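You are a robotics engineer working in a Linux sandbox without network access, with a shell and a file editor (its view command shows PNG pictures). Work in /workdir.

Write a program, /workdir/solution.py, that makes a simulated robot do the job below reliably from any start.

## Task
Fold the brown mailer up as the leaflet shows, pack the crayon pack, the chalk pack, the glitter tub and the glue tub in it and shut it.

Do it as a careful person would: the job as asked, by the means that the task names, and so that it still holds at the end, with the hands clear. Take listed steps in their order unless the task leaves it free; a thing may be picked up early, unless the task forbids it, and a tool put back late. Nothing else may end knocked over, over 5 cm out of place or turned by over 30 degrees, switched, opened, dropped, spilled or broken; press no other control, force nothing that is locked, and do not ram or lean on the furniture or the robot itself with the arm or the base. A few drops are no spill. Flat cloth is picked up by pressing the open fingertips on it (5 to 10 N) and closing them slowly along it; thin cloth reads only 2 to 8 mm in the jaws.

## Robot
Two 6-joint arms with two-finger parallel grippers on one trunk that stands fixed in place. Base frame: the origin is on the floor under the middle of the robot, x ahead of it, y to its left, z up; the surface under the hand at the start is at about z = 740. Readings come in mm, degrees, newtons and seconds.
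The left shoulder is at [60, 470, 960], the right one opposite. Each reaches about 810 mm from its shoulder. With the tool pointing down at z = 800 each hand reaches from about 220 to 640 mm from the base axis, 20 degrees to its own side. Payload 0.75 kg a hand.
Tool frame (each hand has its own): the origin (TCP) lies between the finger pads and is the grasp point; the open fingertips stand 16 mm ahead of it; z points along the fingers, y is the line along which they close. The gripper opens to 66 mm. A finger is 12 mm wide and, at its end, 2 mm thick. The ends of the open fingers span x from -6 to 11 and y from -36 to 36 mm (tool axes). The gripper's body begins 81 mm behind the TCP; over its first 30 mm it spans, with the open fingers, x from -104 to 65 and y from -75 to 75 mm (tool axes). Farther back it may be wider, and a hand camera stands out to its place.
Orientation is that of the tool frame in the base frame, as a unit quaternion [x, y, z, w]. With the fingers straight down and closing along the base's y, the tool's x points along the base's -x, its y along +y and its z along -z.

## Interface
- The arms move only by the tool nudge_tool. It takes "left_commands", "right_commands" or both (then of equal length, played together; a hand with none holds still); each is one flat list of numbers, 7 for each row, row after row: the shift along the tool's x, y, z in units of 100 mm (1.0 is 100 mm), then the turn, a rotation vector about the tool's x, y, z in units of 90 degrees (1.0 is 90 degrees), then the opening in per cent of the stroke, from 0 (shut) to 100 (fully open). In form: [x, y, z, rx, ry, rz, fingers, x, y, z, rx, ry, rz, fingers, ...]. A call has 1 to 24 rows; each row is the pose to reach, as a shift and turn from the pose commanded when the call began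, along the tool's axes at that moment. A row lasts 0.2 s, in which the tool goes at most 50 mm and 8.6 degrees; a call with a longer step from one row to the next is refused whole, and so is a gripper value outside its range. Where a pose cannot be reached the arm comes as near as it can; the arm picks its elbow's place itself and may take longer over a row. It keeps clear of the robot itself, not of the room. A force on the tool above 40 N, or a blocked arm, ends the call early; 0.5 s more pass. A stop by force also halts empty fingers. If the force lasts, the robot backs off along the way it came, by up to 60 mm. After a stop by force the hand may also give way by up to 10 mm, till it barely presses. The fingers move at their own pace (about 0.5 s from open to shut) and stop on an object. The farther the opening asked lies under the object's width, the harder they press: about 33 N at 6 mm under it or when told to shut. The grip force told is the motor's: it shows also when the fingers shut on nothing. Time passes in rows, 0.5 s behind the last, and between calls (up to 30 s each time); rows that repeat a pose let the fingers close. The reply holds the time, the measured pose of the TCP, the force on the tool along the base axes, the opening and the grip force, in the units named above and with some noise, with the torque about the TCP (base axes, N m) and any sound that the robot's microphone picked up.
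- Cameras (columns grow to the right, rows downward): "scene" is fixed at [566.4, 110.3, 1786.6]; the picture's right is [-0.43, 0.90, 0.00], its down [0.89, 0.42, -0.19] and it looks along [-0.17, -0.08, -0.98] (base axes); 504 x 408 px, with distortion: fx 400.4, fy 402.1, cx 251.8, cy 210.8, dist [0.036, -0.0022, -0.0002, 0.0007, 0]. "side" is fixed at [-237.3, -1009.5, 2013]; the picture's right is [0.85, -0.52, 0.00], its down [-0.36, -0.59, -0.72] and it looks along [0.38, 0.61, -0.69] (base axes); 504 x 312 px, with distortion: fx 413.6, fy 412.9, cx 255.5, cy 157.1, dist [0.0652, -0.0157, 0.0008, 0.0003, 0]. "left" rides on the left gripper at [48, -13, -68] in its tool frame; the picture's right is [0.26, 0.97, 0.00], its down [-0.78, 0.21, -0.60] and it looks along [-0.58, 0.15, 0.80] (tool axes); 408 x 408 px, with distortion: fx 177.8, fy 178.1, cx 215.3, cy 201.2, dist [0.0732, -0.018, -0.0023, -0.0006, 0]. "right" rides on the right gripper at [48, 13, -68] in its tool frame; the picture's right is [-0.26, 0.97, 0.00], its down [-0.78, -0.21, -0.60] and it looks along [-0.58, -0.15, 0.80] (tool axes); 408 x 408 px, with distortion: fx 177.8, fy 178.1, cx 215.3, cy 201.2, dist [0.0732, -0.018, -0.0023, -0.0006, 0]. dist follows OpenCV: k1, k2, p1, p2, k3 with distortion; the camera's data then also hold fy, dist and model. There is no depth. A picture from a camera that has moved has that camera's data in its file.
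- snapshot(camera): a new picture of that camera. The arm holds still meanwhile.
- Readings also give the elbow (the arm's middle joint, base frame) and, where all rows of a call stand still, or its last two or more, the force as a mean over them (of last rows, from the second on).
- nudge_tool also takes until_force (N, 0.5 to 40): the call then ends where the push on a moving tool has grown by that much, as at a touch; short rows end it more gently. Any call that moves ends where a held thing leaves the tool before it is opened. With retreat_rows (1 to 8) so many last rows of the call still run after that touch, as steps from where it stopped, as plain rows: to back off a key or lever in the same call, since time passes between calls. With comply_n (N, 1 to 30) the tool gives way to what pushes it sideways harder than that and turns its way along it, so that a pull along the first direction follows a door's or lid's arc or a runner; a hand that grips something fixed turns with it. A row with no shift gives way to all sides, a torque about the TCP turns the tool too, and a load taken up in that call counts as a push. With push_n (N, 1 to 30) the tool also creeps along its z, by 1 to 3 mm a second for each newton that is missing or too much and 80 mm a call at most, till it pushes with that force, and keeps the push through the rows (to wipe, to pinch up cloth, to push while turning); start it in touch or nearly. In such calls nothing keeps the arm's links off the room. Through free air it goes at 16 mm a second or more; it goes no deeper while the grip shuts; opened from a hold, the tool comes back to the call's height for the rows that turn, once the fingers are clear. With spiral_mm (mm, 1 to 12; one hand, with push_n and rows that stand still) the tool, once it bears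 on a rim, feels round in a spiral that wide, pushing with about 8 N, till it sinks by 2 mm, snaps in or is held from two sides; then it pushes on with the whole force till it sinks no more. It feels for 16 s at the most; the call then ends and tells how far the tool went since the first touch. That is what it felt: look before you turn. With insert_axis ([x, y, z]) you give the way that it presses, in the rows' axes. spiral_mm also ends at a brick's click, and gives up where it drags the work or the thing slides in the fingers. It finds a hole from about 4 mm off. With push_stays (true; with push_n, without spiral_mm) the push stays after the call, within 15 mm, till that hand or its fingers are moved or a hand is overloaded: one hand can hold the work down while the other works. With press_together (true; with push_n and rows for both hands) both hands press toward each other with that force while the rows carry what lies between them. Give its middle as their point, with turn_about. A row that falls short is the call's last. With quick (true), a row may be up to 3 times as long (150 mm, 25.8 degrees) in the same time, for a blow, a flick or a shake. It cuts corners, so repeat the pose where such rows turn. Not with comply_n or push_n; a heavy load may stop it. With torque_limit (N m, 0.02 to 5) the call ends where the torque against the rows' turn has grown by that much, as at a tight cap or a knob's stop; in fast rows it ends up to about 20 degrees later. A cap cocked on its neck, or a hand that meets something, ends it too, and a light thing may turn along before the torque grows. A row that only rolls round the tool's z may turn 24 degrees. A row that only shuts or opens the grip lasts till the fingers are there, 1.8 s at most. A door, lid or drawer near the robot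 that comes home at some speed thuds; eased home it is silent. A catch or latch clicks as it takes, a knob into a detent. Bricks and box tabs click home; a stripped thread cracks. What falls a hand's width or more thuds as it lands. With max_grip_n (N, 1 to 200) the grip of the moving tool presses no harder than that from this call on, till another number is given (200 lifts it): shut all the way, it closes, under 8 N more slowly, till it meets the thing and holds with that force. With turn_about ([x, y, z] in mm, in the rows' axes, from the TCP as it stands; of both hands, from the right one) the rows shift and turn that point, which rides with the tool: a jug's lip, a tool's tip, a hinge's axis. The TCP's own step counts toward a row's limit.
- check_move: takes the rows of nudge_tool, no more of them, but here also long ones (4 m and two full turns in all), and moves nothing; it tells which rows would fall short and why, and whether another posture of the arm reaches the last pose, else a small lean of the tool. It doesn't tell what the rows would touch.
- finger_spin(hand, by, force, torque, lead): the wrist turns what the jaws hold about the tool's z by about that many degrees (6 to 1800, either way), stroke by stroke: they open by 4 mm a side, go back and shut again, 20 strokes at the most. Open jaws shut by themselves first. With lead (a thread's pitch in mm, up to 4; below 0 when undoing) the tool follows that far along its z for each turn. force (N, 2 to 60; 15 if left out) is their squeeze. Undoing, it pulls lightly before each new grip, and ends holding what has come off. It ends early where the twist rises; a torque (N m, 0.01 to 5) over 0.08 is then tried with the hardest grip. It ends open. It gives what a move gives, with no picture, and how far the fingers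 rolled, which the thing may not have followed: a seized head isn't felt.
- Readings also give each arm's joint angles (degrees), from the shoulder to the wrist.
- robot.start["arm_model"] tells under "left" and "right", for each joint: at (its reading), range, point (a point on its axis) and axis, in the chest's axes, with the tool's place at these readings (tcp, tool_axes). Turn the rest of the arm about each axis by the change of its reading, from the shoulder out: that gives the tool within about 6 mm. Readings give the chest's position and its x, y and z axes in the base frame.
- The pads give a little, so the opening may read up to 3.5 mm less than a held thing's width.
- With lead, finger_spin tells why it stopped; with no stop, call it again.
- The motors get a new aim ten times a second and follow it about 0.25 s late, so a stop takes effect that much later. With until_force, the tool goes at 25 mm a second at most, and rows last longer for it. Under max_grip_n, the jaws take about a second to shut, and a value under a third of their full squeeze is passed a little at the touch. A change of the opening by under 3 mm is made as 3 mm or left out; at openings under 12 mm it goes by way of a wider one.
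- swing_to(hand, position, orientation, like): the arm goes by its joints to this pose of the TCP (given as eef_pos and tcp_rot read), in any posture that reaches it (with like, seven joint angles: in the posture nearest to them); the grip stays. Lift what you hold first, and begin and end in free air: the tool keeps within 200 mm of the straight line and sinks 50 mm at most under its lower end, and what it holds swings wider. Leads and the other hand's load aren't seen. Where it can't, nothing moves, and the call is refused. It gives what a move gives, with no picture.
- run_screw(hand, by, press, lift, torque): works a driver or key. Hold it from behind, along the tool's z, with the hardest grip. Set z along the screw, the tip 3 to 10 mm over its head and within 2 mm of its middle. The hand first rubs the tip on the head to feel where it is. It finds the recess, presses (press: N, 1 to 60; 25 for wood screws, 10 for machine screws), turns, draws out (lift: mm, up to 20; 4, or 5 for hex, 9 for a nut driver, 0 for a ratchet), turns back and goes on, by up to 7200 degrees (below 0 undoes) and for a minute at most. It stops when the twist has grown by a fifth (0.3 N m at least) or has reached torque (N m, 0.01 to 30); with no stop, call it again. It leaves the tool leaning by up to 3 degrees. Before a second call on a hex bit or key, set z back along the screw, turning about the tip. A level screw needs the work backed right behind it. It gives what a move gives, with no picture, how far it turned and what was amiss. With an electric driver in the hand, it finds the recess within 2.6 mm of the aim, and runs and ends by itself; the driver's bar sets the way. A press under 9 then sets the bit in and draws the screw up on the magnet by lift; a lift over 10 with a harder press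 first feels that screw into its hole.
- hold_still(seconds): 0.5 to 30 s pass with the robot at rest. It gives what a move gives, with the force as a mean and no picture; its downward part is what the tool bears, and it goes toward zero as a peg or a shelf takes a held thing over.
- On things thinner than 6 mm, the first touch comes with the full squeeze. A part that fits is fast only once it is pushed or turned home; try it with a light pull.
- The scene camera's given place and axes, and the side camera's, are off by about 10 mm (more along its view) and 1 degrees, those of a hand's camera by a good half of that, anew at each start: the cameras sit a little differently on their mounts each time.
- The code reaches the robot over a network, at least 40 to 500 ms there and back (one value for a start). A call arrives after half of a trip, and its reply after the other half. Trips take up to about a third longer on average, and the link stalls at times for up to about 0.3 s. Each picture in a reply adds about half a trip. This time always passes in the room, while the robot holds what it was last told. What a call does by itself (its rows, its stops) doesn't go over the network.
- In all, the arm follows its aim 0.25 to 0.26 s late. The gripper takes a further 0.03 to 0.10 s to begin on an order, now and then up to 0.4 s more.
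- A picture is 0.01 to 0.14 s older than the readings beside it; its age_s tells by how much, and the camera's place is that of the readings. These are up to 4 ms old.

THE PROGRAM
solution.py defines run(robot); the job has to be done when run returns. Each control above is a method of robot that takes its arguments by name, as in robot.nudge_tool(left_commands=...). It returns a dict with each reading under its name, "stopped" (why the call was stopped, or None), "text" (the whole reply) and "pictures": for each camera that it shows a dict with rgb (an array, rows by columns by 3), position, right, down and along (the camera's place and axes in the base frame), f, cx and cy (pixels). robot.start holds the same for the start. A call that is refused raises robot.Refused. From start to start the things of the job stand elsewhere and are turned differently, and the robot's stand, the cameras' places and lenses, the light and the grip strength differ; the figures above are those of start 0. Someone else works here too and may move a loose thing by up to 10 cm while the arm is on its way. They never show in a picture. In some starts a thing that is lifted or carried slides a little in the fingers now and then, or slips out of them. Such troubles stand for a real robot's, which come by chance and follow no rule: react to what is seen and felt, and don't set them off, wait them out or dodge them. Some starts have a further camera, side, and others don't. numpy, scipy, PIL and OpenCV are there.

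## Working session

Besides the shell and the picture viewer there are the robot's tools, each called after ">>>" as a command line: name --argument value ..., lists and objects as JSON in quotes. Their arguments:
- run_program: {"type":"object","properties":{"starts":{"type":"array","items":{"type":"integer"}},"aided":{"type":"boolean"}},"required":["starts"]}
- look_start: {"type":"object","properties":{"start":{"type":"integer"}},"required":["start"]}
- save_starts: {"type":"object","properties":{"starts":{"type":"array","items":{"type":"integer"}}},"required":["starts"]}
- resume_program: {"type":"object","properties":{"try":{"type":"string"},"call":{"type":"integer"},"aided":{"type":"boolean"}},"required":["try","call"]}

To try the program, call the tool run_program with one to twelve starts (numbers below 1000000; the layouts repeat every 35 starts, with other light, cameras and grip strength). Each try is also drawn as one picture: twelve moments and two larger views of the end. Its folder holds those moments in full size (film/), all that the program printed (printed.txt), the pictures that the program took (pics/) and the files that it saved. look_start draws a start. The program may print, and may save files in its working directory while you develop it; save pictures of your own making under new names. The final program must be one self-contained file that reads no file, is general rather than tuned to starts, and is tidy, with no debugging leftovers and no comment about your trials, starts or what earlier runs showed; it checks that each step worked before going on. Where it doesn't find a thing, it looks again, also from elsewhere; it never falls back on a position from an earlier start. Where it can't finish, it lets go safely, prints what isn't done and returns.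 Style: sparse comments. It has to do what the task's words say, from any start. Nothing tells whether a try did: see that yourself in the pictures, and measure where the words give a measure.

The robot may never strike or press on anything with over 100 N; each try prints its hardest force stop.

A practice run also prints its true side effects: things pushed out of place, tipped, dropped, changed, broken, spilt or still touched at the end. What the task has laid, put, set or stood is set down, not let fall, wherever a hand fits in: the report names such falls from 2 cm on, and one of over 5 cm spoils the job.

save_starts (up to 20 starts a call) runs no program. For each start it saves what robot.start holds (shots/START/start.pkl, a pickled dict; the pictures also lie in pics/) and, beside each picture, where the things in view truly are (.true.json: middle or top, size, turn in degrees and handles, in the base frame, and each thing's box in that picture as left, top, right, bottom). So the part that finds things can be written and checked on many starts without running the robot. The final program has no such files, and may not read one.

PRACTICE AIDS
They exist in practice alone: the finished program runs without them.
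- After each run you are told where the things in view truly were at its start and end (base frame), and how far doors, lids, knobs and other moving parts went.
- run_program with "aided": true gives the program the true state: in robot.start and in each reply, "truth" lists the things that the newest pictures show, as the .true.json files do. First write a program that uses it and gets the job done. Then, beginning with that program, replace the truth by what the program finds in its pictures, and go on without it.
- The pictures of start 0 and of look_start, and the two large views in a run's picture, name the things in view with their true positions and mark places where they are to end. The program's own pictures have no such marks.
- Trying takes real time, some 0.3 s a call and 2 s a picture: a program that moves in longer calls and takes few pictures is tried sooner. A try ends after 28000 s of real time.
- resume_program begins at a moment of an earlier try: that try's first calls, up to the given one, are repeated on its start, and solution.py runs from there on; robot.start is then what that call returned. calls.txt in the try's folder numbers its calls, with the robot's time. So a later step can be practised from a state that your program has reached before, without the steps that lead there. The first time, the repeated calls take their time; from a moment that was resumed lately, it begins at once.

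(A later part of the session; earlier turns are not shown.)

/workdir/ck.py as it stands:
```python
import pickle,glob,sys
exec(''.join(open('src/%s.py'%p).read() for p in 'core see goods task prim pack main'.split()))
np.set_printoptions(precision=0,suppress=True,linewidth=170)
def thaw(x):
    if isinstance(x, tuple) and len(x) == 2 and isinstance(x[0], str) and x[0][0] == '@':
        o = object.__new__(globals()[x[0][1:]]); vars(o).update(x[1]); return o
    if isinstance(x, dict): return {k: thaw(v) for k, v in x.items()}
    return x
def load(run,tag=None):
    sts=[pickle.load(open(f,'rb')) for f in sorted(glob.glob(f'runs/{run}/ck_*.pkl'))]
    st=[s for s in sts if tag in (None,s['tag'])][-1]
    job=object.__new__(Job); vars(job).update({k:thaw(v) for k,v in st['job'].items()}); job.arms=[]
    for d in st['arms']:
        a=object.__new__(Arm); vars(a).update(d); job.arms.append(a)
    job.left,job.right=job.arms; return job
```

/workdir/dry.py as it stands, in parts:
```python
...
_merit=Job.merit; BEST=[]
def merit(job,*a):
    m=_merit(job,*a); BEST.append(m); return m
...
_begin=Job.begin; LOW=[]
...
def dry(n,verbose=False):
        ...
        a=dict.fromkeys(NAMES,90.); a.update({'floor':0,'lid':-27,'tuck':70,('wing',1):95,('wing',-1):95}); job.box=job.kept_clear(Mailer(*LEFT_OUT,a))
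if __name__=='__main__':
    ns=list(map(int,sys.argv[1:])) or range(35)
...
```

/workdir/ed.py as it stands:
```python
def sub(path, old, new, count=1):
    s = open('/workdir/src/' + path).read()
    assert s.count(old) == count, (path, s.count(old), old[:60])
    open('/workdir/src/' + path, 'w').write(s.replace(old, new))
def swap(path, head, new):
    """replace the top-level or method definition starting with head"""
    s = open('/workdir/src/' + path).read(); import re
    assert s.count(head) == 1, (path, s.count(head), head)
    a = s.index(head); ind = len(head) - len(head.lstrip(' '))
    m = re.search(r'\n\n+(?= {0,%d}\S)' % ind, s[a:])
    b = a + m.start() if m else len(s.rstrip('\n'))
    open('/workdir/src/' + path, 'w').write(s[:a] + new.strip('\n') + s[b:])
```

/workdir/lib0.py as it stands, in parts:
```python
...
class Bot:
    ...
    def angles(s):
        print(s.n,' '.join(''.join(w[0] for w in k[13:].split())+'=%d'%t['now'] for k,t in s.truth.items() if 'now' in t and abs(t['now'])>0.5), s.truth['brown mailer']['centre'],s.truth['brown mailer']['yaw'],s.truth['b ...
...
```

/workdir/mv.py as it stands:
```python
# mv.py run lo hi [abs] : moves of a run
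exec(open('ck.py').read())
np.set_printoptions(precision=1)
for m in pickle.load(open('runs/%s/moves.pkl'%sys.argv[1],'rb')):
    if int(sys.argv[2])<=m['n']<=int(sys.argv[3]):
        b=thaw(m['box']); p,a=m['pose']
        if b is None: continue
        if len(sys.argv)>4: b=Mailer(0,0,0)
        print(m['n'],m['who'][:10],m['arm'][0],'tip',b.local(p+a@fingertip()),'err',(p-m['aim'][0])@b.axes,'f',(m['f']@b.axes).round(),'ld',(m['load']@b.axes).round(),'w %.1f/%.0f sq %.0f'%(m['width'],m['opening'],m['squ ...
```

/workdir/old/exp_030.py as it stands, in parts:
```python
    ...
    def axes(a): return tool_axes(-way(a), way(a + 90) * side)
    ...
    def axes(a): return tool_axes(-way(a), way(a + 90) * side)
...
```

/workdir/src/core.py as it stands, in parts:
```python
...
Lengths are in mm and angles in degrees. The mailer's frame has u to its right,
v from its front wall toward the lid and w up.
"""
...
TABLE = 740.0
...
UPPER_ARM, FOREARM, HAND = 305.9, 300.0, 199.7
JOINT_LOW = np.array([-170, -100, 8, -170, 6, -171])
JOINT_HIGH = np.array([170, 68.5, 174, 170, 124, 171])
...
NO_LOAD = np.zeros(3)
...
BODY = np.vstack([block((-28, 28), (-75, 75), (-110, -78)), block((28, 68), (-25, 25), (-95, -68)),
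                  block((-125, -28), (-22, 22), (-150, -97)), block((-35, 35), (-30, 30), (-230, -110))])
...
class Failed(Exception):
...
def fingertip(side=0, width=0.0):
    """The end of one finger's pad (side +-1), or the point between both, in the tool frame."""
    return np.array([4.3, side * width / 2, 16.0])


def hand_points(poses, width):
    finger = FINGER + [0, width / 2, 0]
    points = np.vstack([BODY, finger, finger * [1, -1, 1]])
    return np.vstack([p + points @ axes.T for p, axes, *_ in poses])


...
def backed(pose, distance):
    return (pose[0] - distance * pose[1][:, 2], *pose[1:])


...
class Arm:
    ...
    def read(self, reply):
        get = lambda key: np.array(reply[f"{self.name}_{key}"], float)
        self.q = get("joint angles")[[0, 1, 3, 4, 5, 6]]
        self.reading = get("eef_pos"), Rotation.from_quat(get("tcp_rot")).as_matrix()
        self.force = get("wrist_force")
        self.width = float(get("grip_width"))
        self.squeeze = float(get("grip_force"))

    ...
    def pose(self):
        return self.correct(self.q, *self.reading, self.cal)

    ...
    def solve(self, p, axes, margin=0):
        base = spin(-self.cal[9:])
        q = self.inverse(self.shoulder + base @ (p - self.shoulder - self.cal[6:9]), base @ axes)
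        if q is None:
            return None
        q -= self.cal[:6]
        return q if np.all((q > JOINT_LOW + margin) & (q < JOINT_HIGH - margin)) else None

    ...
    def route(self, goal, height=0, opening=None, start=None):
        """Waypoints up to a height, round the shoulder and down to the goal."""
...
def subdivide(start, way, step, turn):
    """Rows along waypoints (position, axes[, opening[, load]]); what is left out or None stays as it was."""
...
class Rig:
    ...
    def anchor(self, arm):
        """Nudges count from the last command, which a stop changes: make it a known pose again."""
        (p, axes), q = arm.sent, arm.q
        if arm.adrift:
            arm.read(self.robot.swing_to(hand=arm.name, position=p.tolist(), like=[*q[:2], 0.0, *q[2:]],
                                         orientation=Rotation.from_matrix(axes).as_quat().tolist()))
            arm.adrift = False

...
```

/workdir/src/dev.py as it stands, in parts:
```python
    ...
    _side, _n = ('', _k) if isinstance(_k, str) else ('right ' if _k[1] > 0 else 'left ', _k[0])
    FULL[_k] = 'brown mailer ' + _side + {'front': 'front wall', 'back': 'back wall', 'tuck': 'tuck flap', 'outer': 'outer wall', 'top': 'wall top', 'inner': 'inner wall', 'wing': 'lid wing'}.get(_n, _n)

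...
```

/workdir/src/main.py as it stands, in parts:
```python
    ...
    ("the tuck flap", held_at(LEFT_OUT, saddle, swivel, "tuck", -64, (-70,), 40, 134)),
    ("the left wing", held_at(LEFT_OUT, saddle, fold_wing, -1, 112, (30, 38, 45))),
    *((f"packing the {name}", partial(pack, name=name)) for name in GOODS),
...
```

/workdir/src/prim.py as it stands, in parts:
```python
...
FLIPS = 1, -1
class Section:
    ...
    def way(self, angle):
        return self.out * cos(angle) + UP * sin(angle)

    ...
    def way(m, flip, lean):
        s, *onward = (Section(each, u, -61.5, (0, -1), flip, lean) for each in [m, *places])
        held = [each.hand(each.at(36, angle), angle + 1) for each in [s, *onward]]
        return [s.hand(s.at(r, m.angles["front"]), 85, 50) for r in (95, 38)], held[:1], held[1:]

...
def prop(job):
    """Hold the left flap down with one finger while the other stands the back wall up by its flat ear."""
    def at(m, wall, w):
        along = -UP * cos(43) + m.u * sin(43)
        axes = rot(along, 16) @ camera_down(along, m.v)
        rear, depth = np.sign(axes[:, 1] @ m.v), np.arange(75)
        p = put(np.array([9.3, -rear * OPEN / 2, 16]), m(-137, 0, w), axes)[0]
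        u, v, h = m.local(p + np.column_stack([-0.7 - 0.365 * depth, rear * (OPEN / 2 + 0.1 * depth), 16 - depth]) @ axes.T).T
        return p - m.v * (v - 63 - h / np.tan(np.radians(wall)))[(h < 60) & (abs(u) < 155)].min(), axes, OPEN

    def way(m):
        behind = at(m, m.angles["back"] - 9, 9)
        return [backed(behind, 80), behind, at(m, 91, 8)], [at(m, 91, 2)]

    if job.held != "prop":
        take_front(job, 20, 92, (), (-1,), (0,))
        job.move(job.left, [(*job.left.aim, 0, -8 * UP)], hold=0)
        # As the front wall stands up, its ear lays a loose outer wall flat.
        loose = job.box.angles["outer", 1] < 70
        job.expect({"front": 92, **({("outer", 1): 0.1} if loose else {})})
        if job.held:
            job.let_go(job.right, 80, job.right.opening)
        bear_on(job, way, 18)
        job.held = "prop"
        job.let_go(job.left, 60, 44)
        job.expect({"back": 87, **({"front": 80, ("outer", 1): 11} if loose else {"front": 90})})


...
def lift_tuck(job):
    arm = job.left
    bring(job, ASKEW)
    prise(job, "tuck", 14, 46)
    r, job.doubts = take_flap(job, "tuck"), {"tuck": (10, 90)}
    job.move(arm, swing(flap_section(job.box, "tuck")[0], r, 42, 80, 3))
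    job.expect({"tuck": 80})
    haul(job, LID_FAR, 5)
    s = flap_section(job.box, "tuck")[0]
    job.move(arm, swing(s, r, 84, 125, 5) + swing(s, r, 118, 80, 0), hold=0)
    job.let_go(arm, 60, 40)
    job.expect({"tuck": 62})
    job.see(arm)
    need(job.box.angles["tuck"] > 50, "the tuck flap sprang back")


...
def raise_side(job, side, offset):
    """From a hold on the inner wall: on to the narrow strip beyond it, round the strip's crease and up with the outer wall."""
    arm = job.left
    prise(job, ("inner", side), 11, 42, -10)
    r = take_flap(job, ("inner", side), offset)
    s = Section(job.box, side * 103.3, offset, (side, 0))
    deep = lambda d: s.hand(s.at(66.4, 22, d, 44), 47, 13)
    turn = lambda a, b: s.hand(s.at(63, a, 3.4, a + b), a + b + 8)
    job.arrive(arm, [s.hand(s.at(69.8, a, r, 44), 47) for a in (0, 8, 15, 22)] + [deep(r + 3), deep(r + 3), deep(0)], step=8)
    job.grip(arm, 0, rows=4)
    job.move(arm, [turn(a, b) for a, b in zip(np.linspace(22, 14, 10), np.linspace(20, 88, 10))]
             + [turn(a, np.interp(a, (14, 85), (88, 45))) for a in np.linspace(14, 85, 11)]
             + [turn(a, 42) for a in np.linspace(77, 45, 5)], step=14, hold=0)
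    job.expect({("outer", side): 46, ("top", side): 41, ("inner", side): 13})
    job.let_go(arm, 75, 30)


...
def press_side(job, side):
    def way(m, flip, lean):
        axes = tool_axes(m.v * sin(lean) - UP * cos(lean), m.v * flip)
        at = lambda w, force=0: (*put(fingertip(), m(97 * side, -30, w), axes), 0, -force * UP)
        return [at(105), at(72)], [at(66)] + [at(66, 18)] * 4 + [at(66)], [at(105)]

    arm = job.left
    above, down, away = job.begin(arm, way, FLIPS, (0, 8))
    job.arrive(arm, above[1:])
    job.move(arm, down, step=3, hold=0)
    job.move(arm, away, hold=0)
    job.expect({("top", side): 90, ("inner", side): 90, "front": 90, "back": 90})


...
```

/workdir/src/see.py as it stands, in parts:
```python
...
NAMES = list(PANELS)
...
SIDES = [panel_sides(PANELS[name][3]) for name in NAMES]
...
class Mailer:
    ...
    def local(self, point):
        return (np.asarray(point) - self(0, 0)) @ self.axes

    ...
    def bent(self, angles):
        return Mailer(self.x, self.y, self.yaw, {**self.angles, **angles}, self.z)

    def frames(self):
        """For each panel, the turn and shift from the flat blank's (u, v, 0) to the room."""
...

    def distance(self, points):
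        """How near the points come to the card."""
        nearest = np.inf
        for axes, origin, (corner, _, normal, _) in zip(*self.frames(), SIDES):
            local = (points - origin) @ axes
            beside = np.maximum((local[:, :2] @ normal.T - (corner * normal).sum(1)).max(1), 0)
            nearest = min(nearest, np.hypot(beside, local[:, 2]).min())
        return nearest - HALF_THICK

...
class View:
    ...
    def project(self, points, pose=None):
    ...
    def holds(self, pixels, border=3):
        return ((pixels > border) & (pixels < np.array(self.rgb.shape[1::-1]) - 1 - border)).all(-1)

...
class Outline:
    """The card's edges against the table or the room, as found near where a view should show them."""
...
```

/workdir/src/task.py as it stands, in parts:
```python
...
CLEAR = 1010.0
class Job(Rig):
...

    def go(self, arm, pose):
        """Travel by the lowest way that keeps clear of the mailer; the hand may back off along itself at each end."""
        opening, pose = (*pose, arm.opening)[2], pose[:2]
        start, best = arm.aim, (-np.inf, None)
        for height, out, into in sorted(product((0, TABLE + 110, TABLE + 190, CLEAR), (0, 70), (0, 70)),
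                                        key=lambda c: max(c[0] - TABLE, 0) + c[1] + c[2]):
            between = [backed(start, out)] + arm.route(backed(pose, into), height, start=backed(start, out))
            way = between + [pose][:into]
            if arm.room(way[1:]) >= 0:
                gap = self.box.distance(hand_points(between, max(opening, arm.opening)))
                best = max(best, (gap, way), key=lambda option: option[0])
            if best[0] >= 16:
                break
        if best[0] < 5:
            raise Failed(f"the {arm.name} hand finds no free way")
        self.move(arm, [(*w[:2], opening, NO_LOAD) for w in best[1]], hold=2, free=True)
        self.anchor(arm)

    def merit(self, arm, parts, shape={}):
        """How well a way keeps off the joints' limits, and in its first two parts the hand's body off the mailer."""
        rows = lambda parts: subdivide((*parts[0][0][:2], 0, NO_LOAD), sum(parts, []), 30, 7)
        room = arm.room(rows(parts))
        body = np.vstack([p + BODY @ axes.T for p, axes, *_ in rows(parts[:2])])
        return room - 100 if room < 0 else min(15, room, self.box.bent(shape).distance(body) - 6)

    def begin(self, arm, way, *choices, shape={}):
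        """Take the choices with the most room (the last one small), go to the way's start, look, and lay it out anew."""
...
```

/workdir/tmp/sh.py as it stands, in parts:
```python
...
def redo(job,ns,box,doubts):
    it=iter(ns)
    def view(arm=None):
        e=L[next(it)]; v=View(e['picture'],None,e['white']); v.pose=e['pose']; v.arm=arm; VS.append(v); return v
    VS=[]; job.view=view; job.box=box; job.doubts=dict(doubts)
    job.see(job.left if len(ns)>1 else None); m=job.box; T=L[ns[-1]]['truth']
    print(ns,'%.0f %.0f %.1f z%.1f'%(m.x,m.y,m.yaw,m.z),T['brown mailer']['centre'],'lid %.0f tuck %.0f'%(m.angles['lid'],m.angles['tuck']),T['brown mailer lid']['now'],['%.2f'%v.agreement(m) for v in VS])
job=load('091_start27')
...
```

```bash
cd /workdir; cat > ov.py <<'E'
# ov.py run n1,n2 [scale] : logged pictures with the fitted model (blue), true hinge angles (green), edge points (red) -> tmp/a.png
exec(open('/workdir/ck.py').read())
FULL={}
for _k in NAMES[1:]:
    _side,_n=('',_k) if isinstance(_k,str) else ('right ' if _k[1]>0 else 'left ',_k[0])
    FULL[_k]='brown mailer '+_side+{'front':'front wall','back':'back wall','tuck':'tuck flap','outer':'outer wall','top':'wall top','inner':'inner wall','wing':'lid wing'}.get(_n,_n)
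def logof(run): return pickle.load(open('/workdir/runs/%s/log.pkl'%run,'rb'))
def view_of(e):
    v=View(e['picture'],None,e['white']); v.pose=e['pose']; v.arm=e['cam']!='scene'; return v
def wire(im,v,box,k,colour):
    for axes,o,(c,*_) in zip(*box.frames(),SIDES):
        P=np.vstack([np.linspace(a,b,12) for a,b in zip(c,np.roll(c,-1,0))]); W=o+P@axes[:,:2].T
        px=v.project(W); ok=v.holds(px,0)&((W-v.pose[0])@v.pose[1][:,2]>5)
        for p in px[ok]: cv2.circle(im,tuple(np.round((p+.5)*k-.5).astype(int)),1,colour,-1)
def draw(v,box,k=1.3):
    im=cv2.resize((255*(v.rgb/255.)**.75).astype(np.uint8),None,fx=k,fy=k,interpolation=cv2.INTER_CUBIC)
    if box is None: return im
    wire(im,v,box,k,(0,80,255))
    for p in Outline(v,box,4).pixels: cv2.circle(im,tuple(np.round((p+.5)*k-.5).astype(int)),1,(255,0,0),-1)
    if not v.arm:
        c=((v.project(box(0,0,60))+.5)*k).astype(int); r=int(130*k/1.3*.8)
        im=cv2.resize(im[max(0,c[1]-r):c[1]+r,max(0,c[0]-r):c[0]+r],(int(408*k),)*2,interpolation=cv2.INTER_CUBIC)
    return im
def sheet(ims,cols=4):
    h=max(i.shape[0] for i in ims); w=max(i.shape[1] for i in ims)
    S=np.zeros((h*((len(ims)+cols-1)//cols),w*min(cols,len(ims)),3),np.uint8)
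    for j,i in enumerate(ims): S[j//cols*h:j//cols*h+i.shape[0],j%cols*w:j%cols*w+i.shape[1]]=i
    cv2.imwrite('/workdir/tmp/a.png',S[...,::-1])
if __name__=='__main__' and len(sys.argv)>2:
    ims=[]
    for run,ns in zip(sys.argv[1::2],sys.argv[2::2]):
        L=logof(run)
        for i,e in enumerate(L):
            if e['n'] in map(int,ns.split(',')):
                for f in ([L[i-1],e] if e.get('paired') else [e]):
                    im=draw(view_of(f),thaw(e.get('fit',e['box'])),1.15); cv2.putText(im,'%s %d'%(run[-2:],f['n']),(5,18),0,.6,(255,255,0),2); ims.append(im)
    sheet(ims)
E
python3 ov.py 094_start17 281 094_start14 176,234 094_start33 278; python3 - <<'E'
exec(open('/workdir/ck.py').read())
job=load('094_start12','the tuck flap')
for m in pickle.load(open('runs/094_start12/moves.pkl','rb')):
    if 385<=m['n']<=388: print(job.left.solve(*m['pose'],-30))
job=load('094_start12','the left wing'); print(job.left.cal)
for s in (33,8,17,14):
    L=pickle.load(open('/workdir/runs/094_start%d/log.pkl'%s,'rb'))
    print(s,' '.join('%d:%.0f/%.0f,%.0f/%.0f'%(e['n'],e['fit'][1]['angles']['back'],e['truth'].get('brown mailer back wall',{}).get('now',-99),e['fit'][1]['angles']['lid'],e['truth'].get('brown mailer lid',{}).get('now',-99)) for e in L if 'fit' in e and e['fit'][1]['angles']['back']>10 and e['fit'][1]['angles']['lid']>-15 and e['n']<340))
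E
```

```text
[  -6.   41.   92.   62.   83. -101.]
[  -6.   41.   92.   62.   84. -101.]
[ 21.   5. 130.  18.   8.   1.]
[ 21. -10. 134.  11.  18.   7.]
[ 0. -0.  0. -4.  2. -5.  1. -5. -1.  0. -0.  0.]
33 174:73/73,6/7 178:73/73,7/7 186:66/66,5/5 189:65/66,6/5 195:61/-99,10/-99 206:57/-99,14/-99 211:63/-99,9/-99 217:66/-99,5/-99 225:63/63,5/5 231:65/64,5/5 234:64/64,6/5 243:64/-99,6/-99 261:64/-99,6/-99 268:64/64,6/-99 278:76/-99,22/-99 303:88/88,16/5 306:89/88,16/5 313:92/-99,12/-99 322:90/-99,10/-99 334:90/88,9/5
8 165:72/73,7/7 169:73/73,6/7 177:72/71,4/6 180:71/71,6/6 185:73/-99,2/-99 196:74/-99,2/-99 200:73/-99,2/-99 207:71/-99,5/-99 214:66/-99,7/-99 229:66/-99,7/-99 236:65/65,8/-99 238:65/65,8/-99 248:72/-99,23/-99 250:71/-99,23/-99 272:85/-99,23/6 273:88/-99,4/6 276:89/88,2/6 283:91/-99,1/-99 291:89/-99,1/-99 299:90/88,3/-99 307:90/-99,3/-99 309:90/-99,3/-99 319:90/88,2/4 327:90/89,4/5 331:90/89,4/5 339:90/-99,4/5
17 165:69/74,13/7 169:71/74,11/7 177:65/65,11/5 180:64/65,7/5 185:64/-99,7/-99 195:64/-99,7/-99 199:65/-99,7/-99 206:65/-99,6/-99 214:62/62,7/5 220:62/64,7/5 223:63/64,6/-99 230:63/-99,6/-99 247:63/-99,7/-99 254:63/64,7/-99 264:84/-99,11/-99 281:84/-99,13/-99 296:90/88,9/-1 297:90/88,-6/-1 300:90/88,-6/-1 307:90/-99,-5/-99 317:93/89,-5/-99 325:90/-99,0/-99 335:85/90,8/-1 337:84/90,10/-1
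14 164:75/74,5/6 168:74/74,7/6 176:64/69,25/5 178:62/69,16/5 181:64/69,13/5 189:60/-99,19/-99 197:59/-99,19/-99 201:59/-99,19/-99 208:62/-99,15/-99 215:46/-99,33/-99 234:45/63,34/6 236:67/63,1/6 242:71/64,-4/6 246:71/64,-4/6 252:65/64,6/-99 261:77/-99,11/-99 280:85/88,13/6 286:85/88,14/6 289:85/88,14/6 295:87/-99,7/-99 302:87/-99,10/-99 312:90/88,7/-99 320:90/-99,6/-99 338:90/90,5/5
```

View /workdir/tmp/a.png

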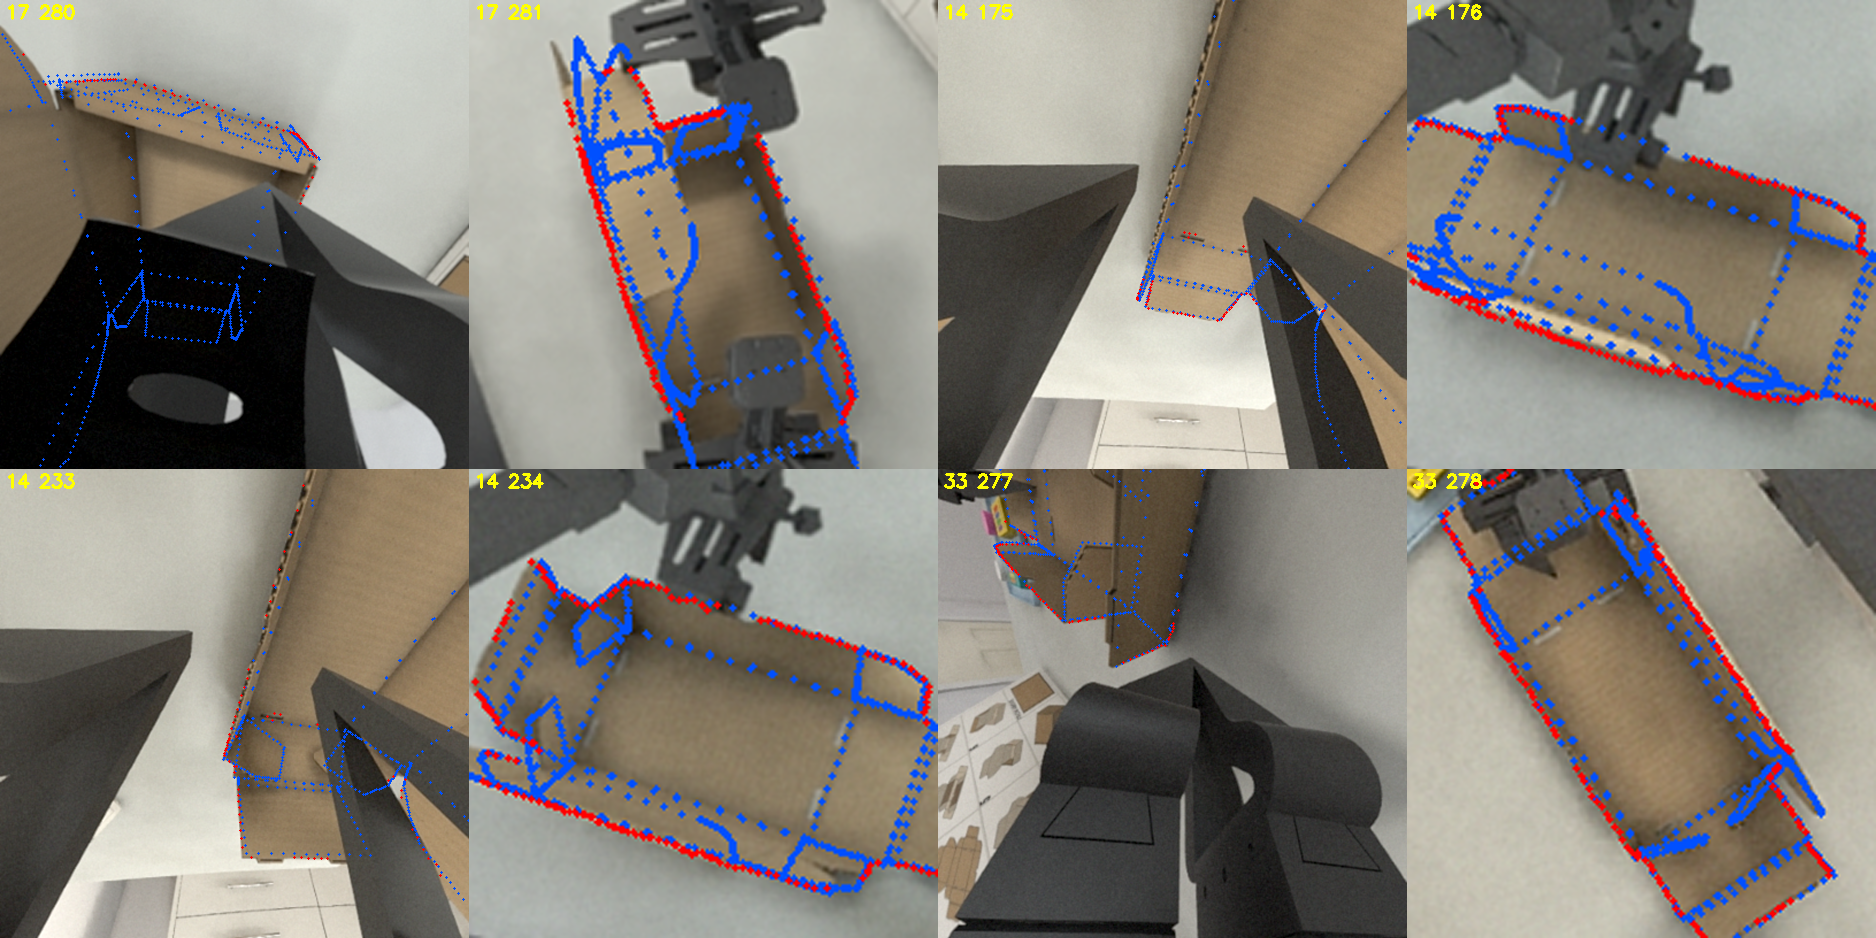

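```bash
cd /workdir; python3 ov.py 094_start17 247,254,264; python3 mv.py 094_start17 255 274 | cut -c1-150; ls runs/094_start17/film; grep -E "^ *(255|264|270|276|279) " runs/094_start17/calls.txt | cut -c1-200
```

```text
255 prop r tip [-123.7   35.3   22.1] err [3.  3.1 4.5] f [-14.   7.   6.] ld [0. 0. 0.] w 65.9/66 sq 0
256 prop r tip [-125.7   33.9   18.8] err [1.1 1.7 1.4] f [ 2. -0.  3.] ld [0. 0. 0.] w 65.9/66 sq 0
257 prop r tip [-127.5   33.4   15.7] err [-0.6  1.2 -1.8] f [-3.  4.  4.] ld [0. 0. 0.] w 65.9/66 sq 0
258 prop r tip [-126.5   31.8   17.9] err [ 0.4 -0.4  0.5] f [ 2. -0.  2.] ld [0. 0. 0.] w 65.9/66 sq 0
259 prop r tip [-128.3   32.7    8. ] err [-1.3  0.6 -3.4] f [-1.  2. 21.] ld [  0.   0. -18.] w 65.2/66 sq 0
260 prop l tip [ 20.2 -59.4  94.1] err [ 0.1  1.  -2. ] f [-0. -1. -7.] ld [0. 0. 0.] w 44.1/44 sq 0
262 roll_side l tip [222.9 -43.1  46.5] err [-0.4 -0.1  0.1] f [ 1. -1.  4.] ld [0. 0. 0.] w 0.0/0 sq 24
268 roll_side l tip [ 90.3 -42.3  75.5] err [-2.9  0.6 -2.4] f [  8. -10.  -9.] ld [-6.  0. -1.] w 65.9/66 sq 0
269 roll_side l tip [ 90.2 -43.   52.5] err [-0.4  0.   0. ] f [ 4. -7. -4.] ld [-5.  0. -1.] w 30.0/31 sq 3
273 roll_side l tip [101.3 -27.7  12.1] err [ 2.4 -0.7  1.5] f [ 1. -1. 10.] ld [-1. -0.  0.] w 9.1/0 sq 32
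274 roll_side l tip [100.9 -27.7  12.1] err [ 2.  -0.7  1.5] f [-1. -3.  0.] ld [-1. -0.  0.] w 11.3/12 sq 3
00_0s.png
01_149s.png
02_434s.png
03_627s.png
04_772s.png
05_849s.png
06_924s.png
07_1093s.png
08_1209s.png
09_1289s.png
10_1415s.png
11_1471s.png
255 558.6 s nudge_tool
264 575.0 s snapshot
270 603.0 s nudge_tool
276 618.5 s nudge_tool
279 626.8 s nudge_tool
```

View /workdir/tmp/a.png

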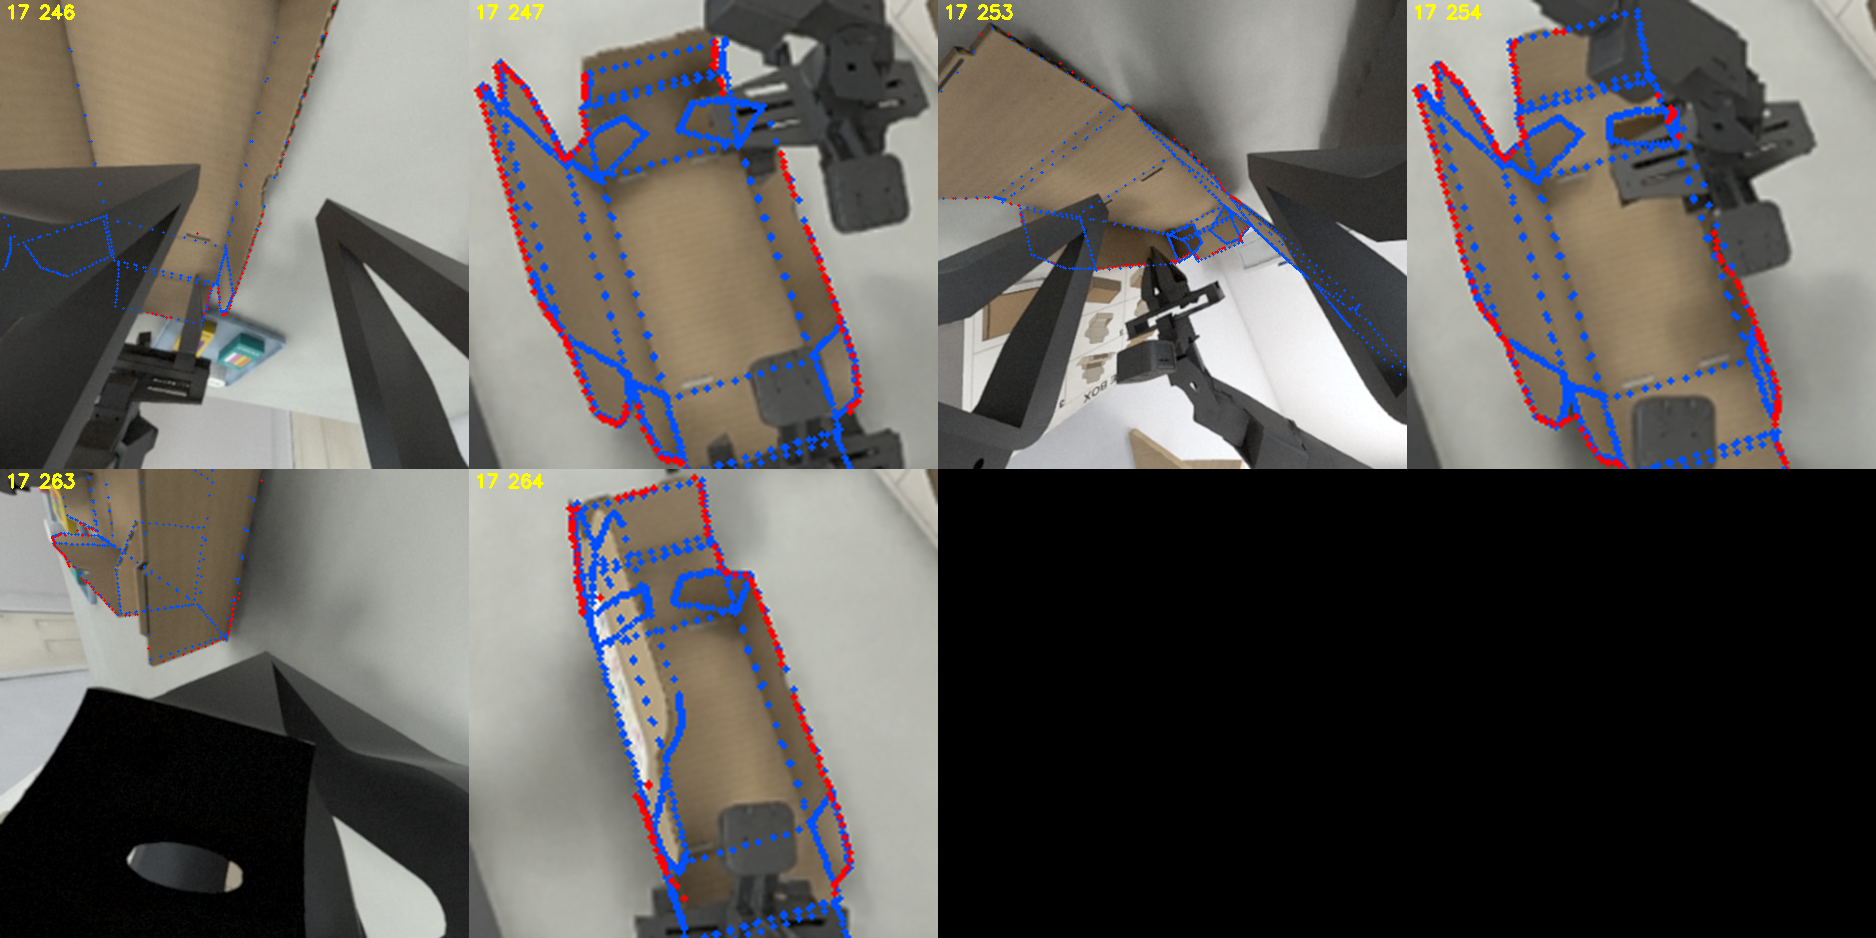

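```bash
cd /workdir; cat > tmp/t.py <<'E'
exec(open('ck.py').read())
np.set_printoptions(precision=0)
class Stop(Exception): pass
def move(self, arm, way, **k):
    b=self.box; t=b.bent({'back':89,'lid':5,'tuck':10})
    for p,a,w,_ in way[::2]: print(b.local(p+a@fingertip()),'D405',b.local(p+a@[-125,0,-120]),arm.solve(p,a),'gap %.0f true %.0f'%(b.distance(hand_points([(p,a)],36)),t.distance(hand_points([(p,a)],36))))
    raise Stop
Job.move=move
for run,tag,f in (('094_start17','rolling the right wall',lambda j:press_side(j,1)),):
    job=load(run,tag); print(run,job.box(0,0),job.box.yaw,{k:round(a) for k,a in job.box.angles.items() if k in('lid','tuck','back')})
    try: f(job)
    except Stop: pass
E
python3 tmp/t.py; python3 -c "
import cv2
a=cv2.imread('runs/094_start17/film/03_627s.png'); print(a.shape); cv2.imwrite('tmp/a.png',a)"
```

```text
094_start17 [383. 277. 740.] 84.44655912249537 {'back': 88, 'lid': 11, 'tuck': 10}
[ 79. -27. 174.] D405 [  60. -156.  309.] [ 22.  10. 103.  -9.  70.  21.] gap 21 true 16
[ 79. -27. 227.] D405 [  60. -156.  362.] [22.  7. 96. -8. 79. 20.] gap 44 true 58
[ 80. -27. 254.] D405 [  48. -156.  387.] [21.  6. 93. -8. 84. 12.] gap 48 true 61
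[ 83. -27. 254.] D405 [  26. -149.  384.] [20.  6. 93. -6. 83. -2.] gap 44 true 57
[ 86. -27. 254.] D405 [   5. -137.  383.] [ 20.   5.  93.  -5.  83. -16.] gap 41 true 54
[ 89. -27. 254.] D405 [ -12. -119.  383.] [ 19.   5.  94.  -4.  83. -30.] gap 41 true 52
[ 91. -28. 254.] D405 [-25. -97. 384.] [ 18.   5.  94.  -3.  82. -44.] gap 42 true 53
[ 94. -29. 254.] D405 [-32. -72. 386.] [ 17.   4.  94.  -2.  82. -58.] gap 44 true 55
[ 96. -30. 254.] D405 [-34. -44. 388.] [ 16.   4.  95.  -1.  82. -72.] gap 45 true 56
[ 97. -30. 227.] D405 [-32. -30. 363.] [ 15.   5.  99.  -0.  77. -78.] gap 33 true 44
[ 97. -30. 175.] D405 [-32. -30. 311.] [ 15.   8. 105.  -0.  67. -78.] gap 12 true 26
(400, 640, 3)
```

View /workdir/tmp/a.png

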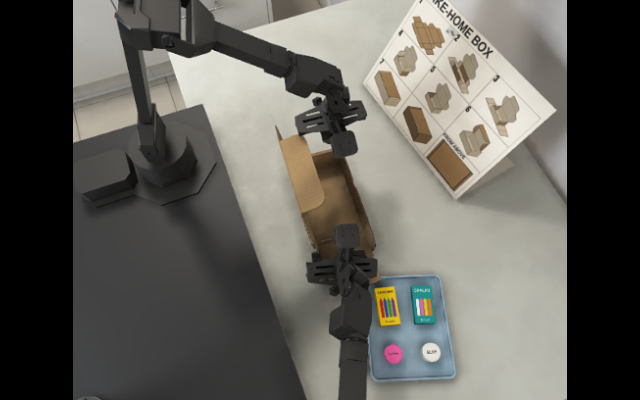

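```bash
cd /workdir; cat > tmp/e.py <<'E'
exec(open('ed.py').read())
sub('see.py','''    def distance(self, points):
        """How near the points come to the card."""
        nearest = np.inf
''','''    def distance(self, points):
        return self.gaps(points).min()

    def gaps(self, points):
        """How near each point comes to the card."""
        nearest = np.inf
''')
sub('see.py','''nearest = min(nearest, np.hypot(beside, local[:, 2]).min())''','''nearest = np.minimum(nearest, np.hypot(beside, local[:, 2]))''')
swap('task.py','    def go(','''    def go(self, arm, pose):
        """Travel by the shortest way that keeps well clear of the mailer; the hand may back off along itself at each end."""
        opening, pose = (*pose, arm.opening)[2], pose[:2]
        options = []
        for height, out, into in product((0, TABLE + 110, TABLE + 190, CLEAR), (0, 70), (0, 70)):
            start = backed(arm.aim, out)
            way = [start] + arm.route(backed(pose, into), height, start=start) + [pose][:into]
            if arm.room(way[1:]) >= 0:
                rows = subdivide((*arm.aim, 0, NO_LOAD), way, 36, 8)
                gaps = self.box.gaps(hand_points(rows, max(opening, arm.opening))).reshape(len(rows), -1).min(1)
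                if gaps.min() > min(5, gaps[0] - 2, gaps[-1] - 2):
                    options.append((len(rows) + (np.maximum(24 - gaps, 0) ** 2).sum() / 8, way))
        if not options:
            raise Failed(f"the {arm.name} hand finds no free way")
        self.move(arm, [(*w[:2], opening, NO_LOAD) for w in min(options, key=lambda option: option[0])[1]], hold=2, free=True)
        self.anchor(arm)
''')
swap('task.py','    def merit(','''    def merit(self, arm, parts, shape={}):
        """How well a way keeps off the joints' limits and the table, and in its first two parts the hand's body off the mailer."""
        rows = lambda parts: subdivide((*parts[0][0][:2], 0, NO_LOAD), sum(parts, []), 30, 7)
        room = arm.room(rows(parts))
        body = np.vstack([p + BODY @ axes.T for p, axes, *_ in rows(parts[:2])])
        camera = min((p + BODY[BODY[:, 0] < -60] @ axes.T)[:, 2].min() for p, axes, *_ in rows(parts))
        return room - 100 if room < 0 else min(15, room, self.box.bent(shape).distance(body) - 6, camera - TABLE - 6)
''')
sub('prim.py','''    above, down, away = job.begin(arm, way, FLIPS, (0, 8))''','''    above, down, away = job.begin(arm, way, FLIPS, (0, 8, 16, 24))''')
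E
python3 tmp/e.py; cat > tmp/t.py <<'E'
import sys; __name__='x'; sys.argv=['x']
exec(open('dry.py').read())
_b=begin
def begin(job,arm,way,*c,**k):
    f=sys._getframe(1); who=f.f_code.co_name if f.f_code.co_name!='bear_on' else f.f_back.f_code.co_name
    out=[]
    for o in product(*c):
        parts=way(job.box,*o); rows=lambda parts: subdivide((*parts[0][0][:2], 0, NO_LOAD), sum(parts, []), 30, 7)
        room=arm.room(rows(parts))
        if room<0: continue
        body=np.vstack([p + BODY @ axes.T for p, axes, *_ in rows(parts[:2])]); q=np.array([arm.solve(*r[:2]) for r in rows(parts)])
        j=np.minimum(q-JOINT_LOW,JOINT_HIGH-q).min(0).argmin()
        cam=min((p + BODY[BODY[:, 0] < -60] @ axes.T)[:, 2].min() for p, axes, *_ in rows(parts))-TABLE
        out.append((_merit(job,arm,parts,k.get('shape',{}))-(abs(o[-1])/10 if o else 0),'%s r%.0f(q%d) b%.0f c%.0f'%(o,room,j,job.box.bent(k.get('shape',{})).distance(body),cam)))
    out.sort(key=lambda e:-e[0]); print(who,f.f_locals.get('name',''),'|',' ; '.join(e[1] for e in out[:3]))
    return _begin(job,arm,way,*c,**k)
Job.begin=begin
STEPS=STEPS[:-5]+STEPS[-1:]
dry(3)
E
python3 tmp/t.py 2>&1 | cut -c1-170
```

```text
carry  | () r31(q4) b116 c192
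prise front | () r44(q4) b151 c183
take_flap front | () r13(q1) b64 c75
prise tuck | () r46(q4) b151 c183
take_flap tuck | () r15(q1) b67 c75
prise ('inner', -1) | () r34(q4) b91 c183
pin  | (42,) r17(q1) b28 c137 ; (46,) r17(q1) b24 c135
fold_back  | () r9(q1) b69 c149
take_front  | (1, 0) r24(q4) b56 c150 ; (1, 15) r14(q1) b53 c113 ; (1, -15) r11(q4) b38 c165
pin  | (42,) r17(q1) b20 c137 ; (46,) r17(q1) b17 c135
prise ('inner', 1) | () r41(q4) b51 c183
push_ear ('front ear', 1) | (-1, 0) r22(q1) b23 c74 ; (-1, 10) r26(q1) b21 c74 ; (-1, -10) r19(q1) b20 c74
push_ear ('back ear', 1) | (1, -10) r13(q1) b11 c71 ; (1, -20) r33(q1) b11 c71 ; (-1, -10) r35(q1) b2 c71
take_flap ('inner', 1) | () r31(q1) b65 c75
take_front  | (-1, 0) r31(q1) b53 c149
prop  | () r12(q4) b10 c137
roll_side  | () r23(q1) b-1 c30
press_side  | (1, 16) r37(q1) b26 c169 ; (-1, 16) r37(q1) b26 c169 ; (1, 24) r32(q1) b40 c160
swivel ('wing', 1) | (45, -1) r11(q4) b20 c73
squeeze ('wing', 1) | (15, 1, 0) r19(q5) b51 c211 ; (30, 1, 0) r29(q5) b36 c231 ; (15, 1, 10) r20(q5) b47 c209
3 t 358 calls 130 looks 56 [] ["FAIL the right wing: the left hand cannot reach [481. 349. 933.] ['whole', 'fold_wing', 'squeeze', 'begin', 'begin', 'go', 'move', 'within
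```

```bash
cd /workdir; cat > tmp/e.py <<'E'
exec(open('ed.py').read())
swap('task.py','    def go(','''    def go(self, arm, pose):
        """Travel by the shortest way that keeps well clear of the mailer; the hand may back off along itself at each end."""
        opening, pose = (*pose, arm.opening)[2], pose[:2]
        best = np.inf, None
        for height, out, into in product((0, TABLE + 110, TABLE + 190, CLEAR), (0, 70), (0, 70)):
            start = backed(arm.aim, out)
            way = [start][:out] + arm.route(backed(pose, into), height, start=start) + [pose][:into]
            rows = subdivide((*arm.aim, opening, NO_LOAD), [(*each[:2], opening) for each in way], 42, 8)
            if len(rows) < best[0] and arm.room(rows) >= 0:
                gaps = self.box.gaps(hand_points([arm.aim] + rows, max(opening, arm.opening))).reshape(len(rows) + 1, -1).min(1)
                cost = len(rows) + (np.maximum(24 - gaps, 0) ** 2).sum() / 8
                if cost < best[0] and gaps.min() > min(5, gaps[0] - 2, gaps[-1] - 2):
                    best = cost, way
        if not best[1]:
            raise Failed(f"the {arm.name} hand finds no free way")
        self.move(arm, [(*each[:2], opening, NO_LOAD) for each in best[1]], hold=2, free=True)
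        self.anchor(arm)
''')
E
python3 tmp/e.py; time python3 tmp/t.py 2>&1 | cut -c1-170 | tail -n +19
```

```text
swivel ('wing', 1) | (45, -1) r11(q4) b20 c73
squeeze ('wing', 1) | (15, 1, 0) r19(q5) b51 c211 ; (30, 1, 0) r29(q5) b36 c231 ; (15, 1, 10) r20(q5) b47 c209
take_front  | (1, 0) r30(q1) b28 c150 ; (1, 15) r25(q1) b23 c114 ; (1, -15) r19(q4) b28 c166
saddle  | (21, 0) r16(q1) b29 c173 ; (27, 0) r15(q4) b31 c179 ; (27, 10) r15(q1) b33 c179
lean_lid  | (-1, 0) r25(q4) b53 c172 ; (-1, 20) r26(q1) b36 c146
squeeze ('front ear', -1) | (-40, 1, 10) r7(q5) b33 c173 ; (-40, -1, 0) r4(q2) b12 c19 ; (-40, 1, 0) r3(q5) b33 c173
squeeze ('back ear', -1) | (26, -1, 10) r16(q5) b9 c160 ; (26, -1, -10) r18(q1) b6 c160 ; (32, -1, 10) r21(q5) b4 c167
take_flap ('inner', -1) | () r36(q1) b65 c75
roll_side  | () r29(q4) b8 c70
press_side  | (1, 0) r39(q4) b62 c179 ; (-1, 0) r38(q4) b62 c179 ; (1, 8) r30(q4) b79 c175
swivel tuck | (-70, 1) r31(q1) b17 c122
swivel ('wing', -1) | (30, -1) r5(q4) b18 c199 ; (38, -1) r18(q4) b6 c205 ; (45, -1) r28(q4) b-1 c209
squeeze ('wing', -1) | (0, -1, 0) r17(q1) b42 c156 ; (15, -1, 0) r22(q1) b52 c180 ; (30, 1, 0) r25(q1) b21 c45
shut  | (-1, 0) r13(q4) b69 c157 ; (-1, -15) r7(q4) b51 c169
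3 t 586 calls 206 looks 86 [] []
real	0m22.697s
user	0m23.206s
sys	0m0.112s
```

```bash
cd /workdir; sed -i 's/JOINT_LOW = np.array(\[-170, -100, 8, -170, 6, -171\])/JOINT_LOW = np.array([-170, -100, 8, -170, 9, -171])/' src/core.py; sed -i 's/fold_wing, -1, 112, (30, 38, 45))/fold_wing, -1, 112, (30, 34, 38, 45))/' src/main.py
cat > te.py <<'E'
# te.py run... : per step, truth vs model of hinges at the looks of logged runs
exec(open('/workdir/ov.py').read().split("if __name__")[0])
import re,collections
S=collections.defaultdict(lambda:collections.defaultdict(list))
for run in sys.argv[1:]:
    ck=[(int(m[2]),m[1]) for m in re.finditer(r'CKPT (.*?) \| call (\d+)',open('runs/%s/log.txt'%run).read())]
    for e in logof(run):
        if 'fit' not in e or e['fit'] is None: continue
        step=next((t for n,t in ck if n>e['n']),'end'); A=e['fit'][1]['angles']
        for k,f in FULL.items():
            if f in e['truth']: S[step][k].append((e['truth'][f]['now'],A[k]))
for step,_ in STEPS:
    out=[]
    for k,v in S[step].items():
        v=np.array(v); d=v[:,1]-v[:,0]
        if np.abs(d).max()>9: out.append('%s T%.0f..%.0f e%.0f..%.0f(%d)'%(''.join(w[0] for w in FULL[k][13:].split()),v[:,0].min(),v[:,0].max(),d.min(),d.max(),(abs(d)>9).sum()))
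    print(step,':','; '.join(out))
E
python3 te.py $(ls runs | grep ^094) | cut -c1-260
```

```text
finding the mailer : 
the front wall : 
raising the tuck flap : 
the back wall : 
raising the right inner wall : l T4..7 e-4..20(2)
the right front ear : 
the right back ear : 
the right outer wall : 
rolling the right wall : row T-0..39 e-7..11(2); rfe T65..88 e-17..20(4); lbe T-1..10 e-10..1(4); bw T62..66 e-17..6(1); l T6..6 e-10..28(3)
pressing home the right wall : rlw T0..9 e-9..-0(2); fw T87..91 e-2..12(1); l T5..6 e-4..17(3)
the right wing : rlw T0..60 e-9..14(2); l T-1..6 e-6..9(1); tf T13..81 e-71..0(1)
leaning the lid back : l T-1..5 e-2..10(1); tf T12..66 e-6..18(1)
the left front ear : 
the left back ear : 
the left outer wall : liw T11..18 e-10..-0(1)
rolling the left wall : low T34..42 e-5..9(1); lwt T22..42 e-1..19(1)
pressing home the left wall : 
the tuck flap : 
the left wing : 
packing the crayon pack : 
packing the chalk pack : 
packing the glitter tub : 
packing the glue tub : 
shutting the lid : 
```

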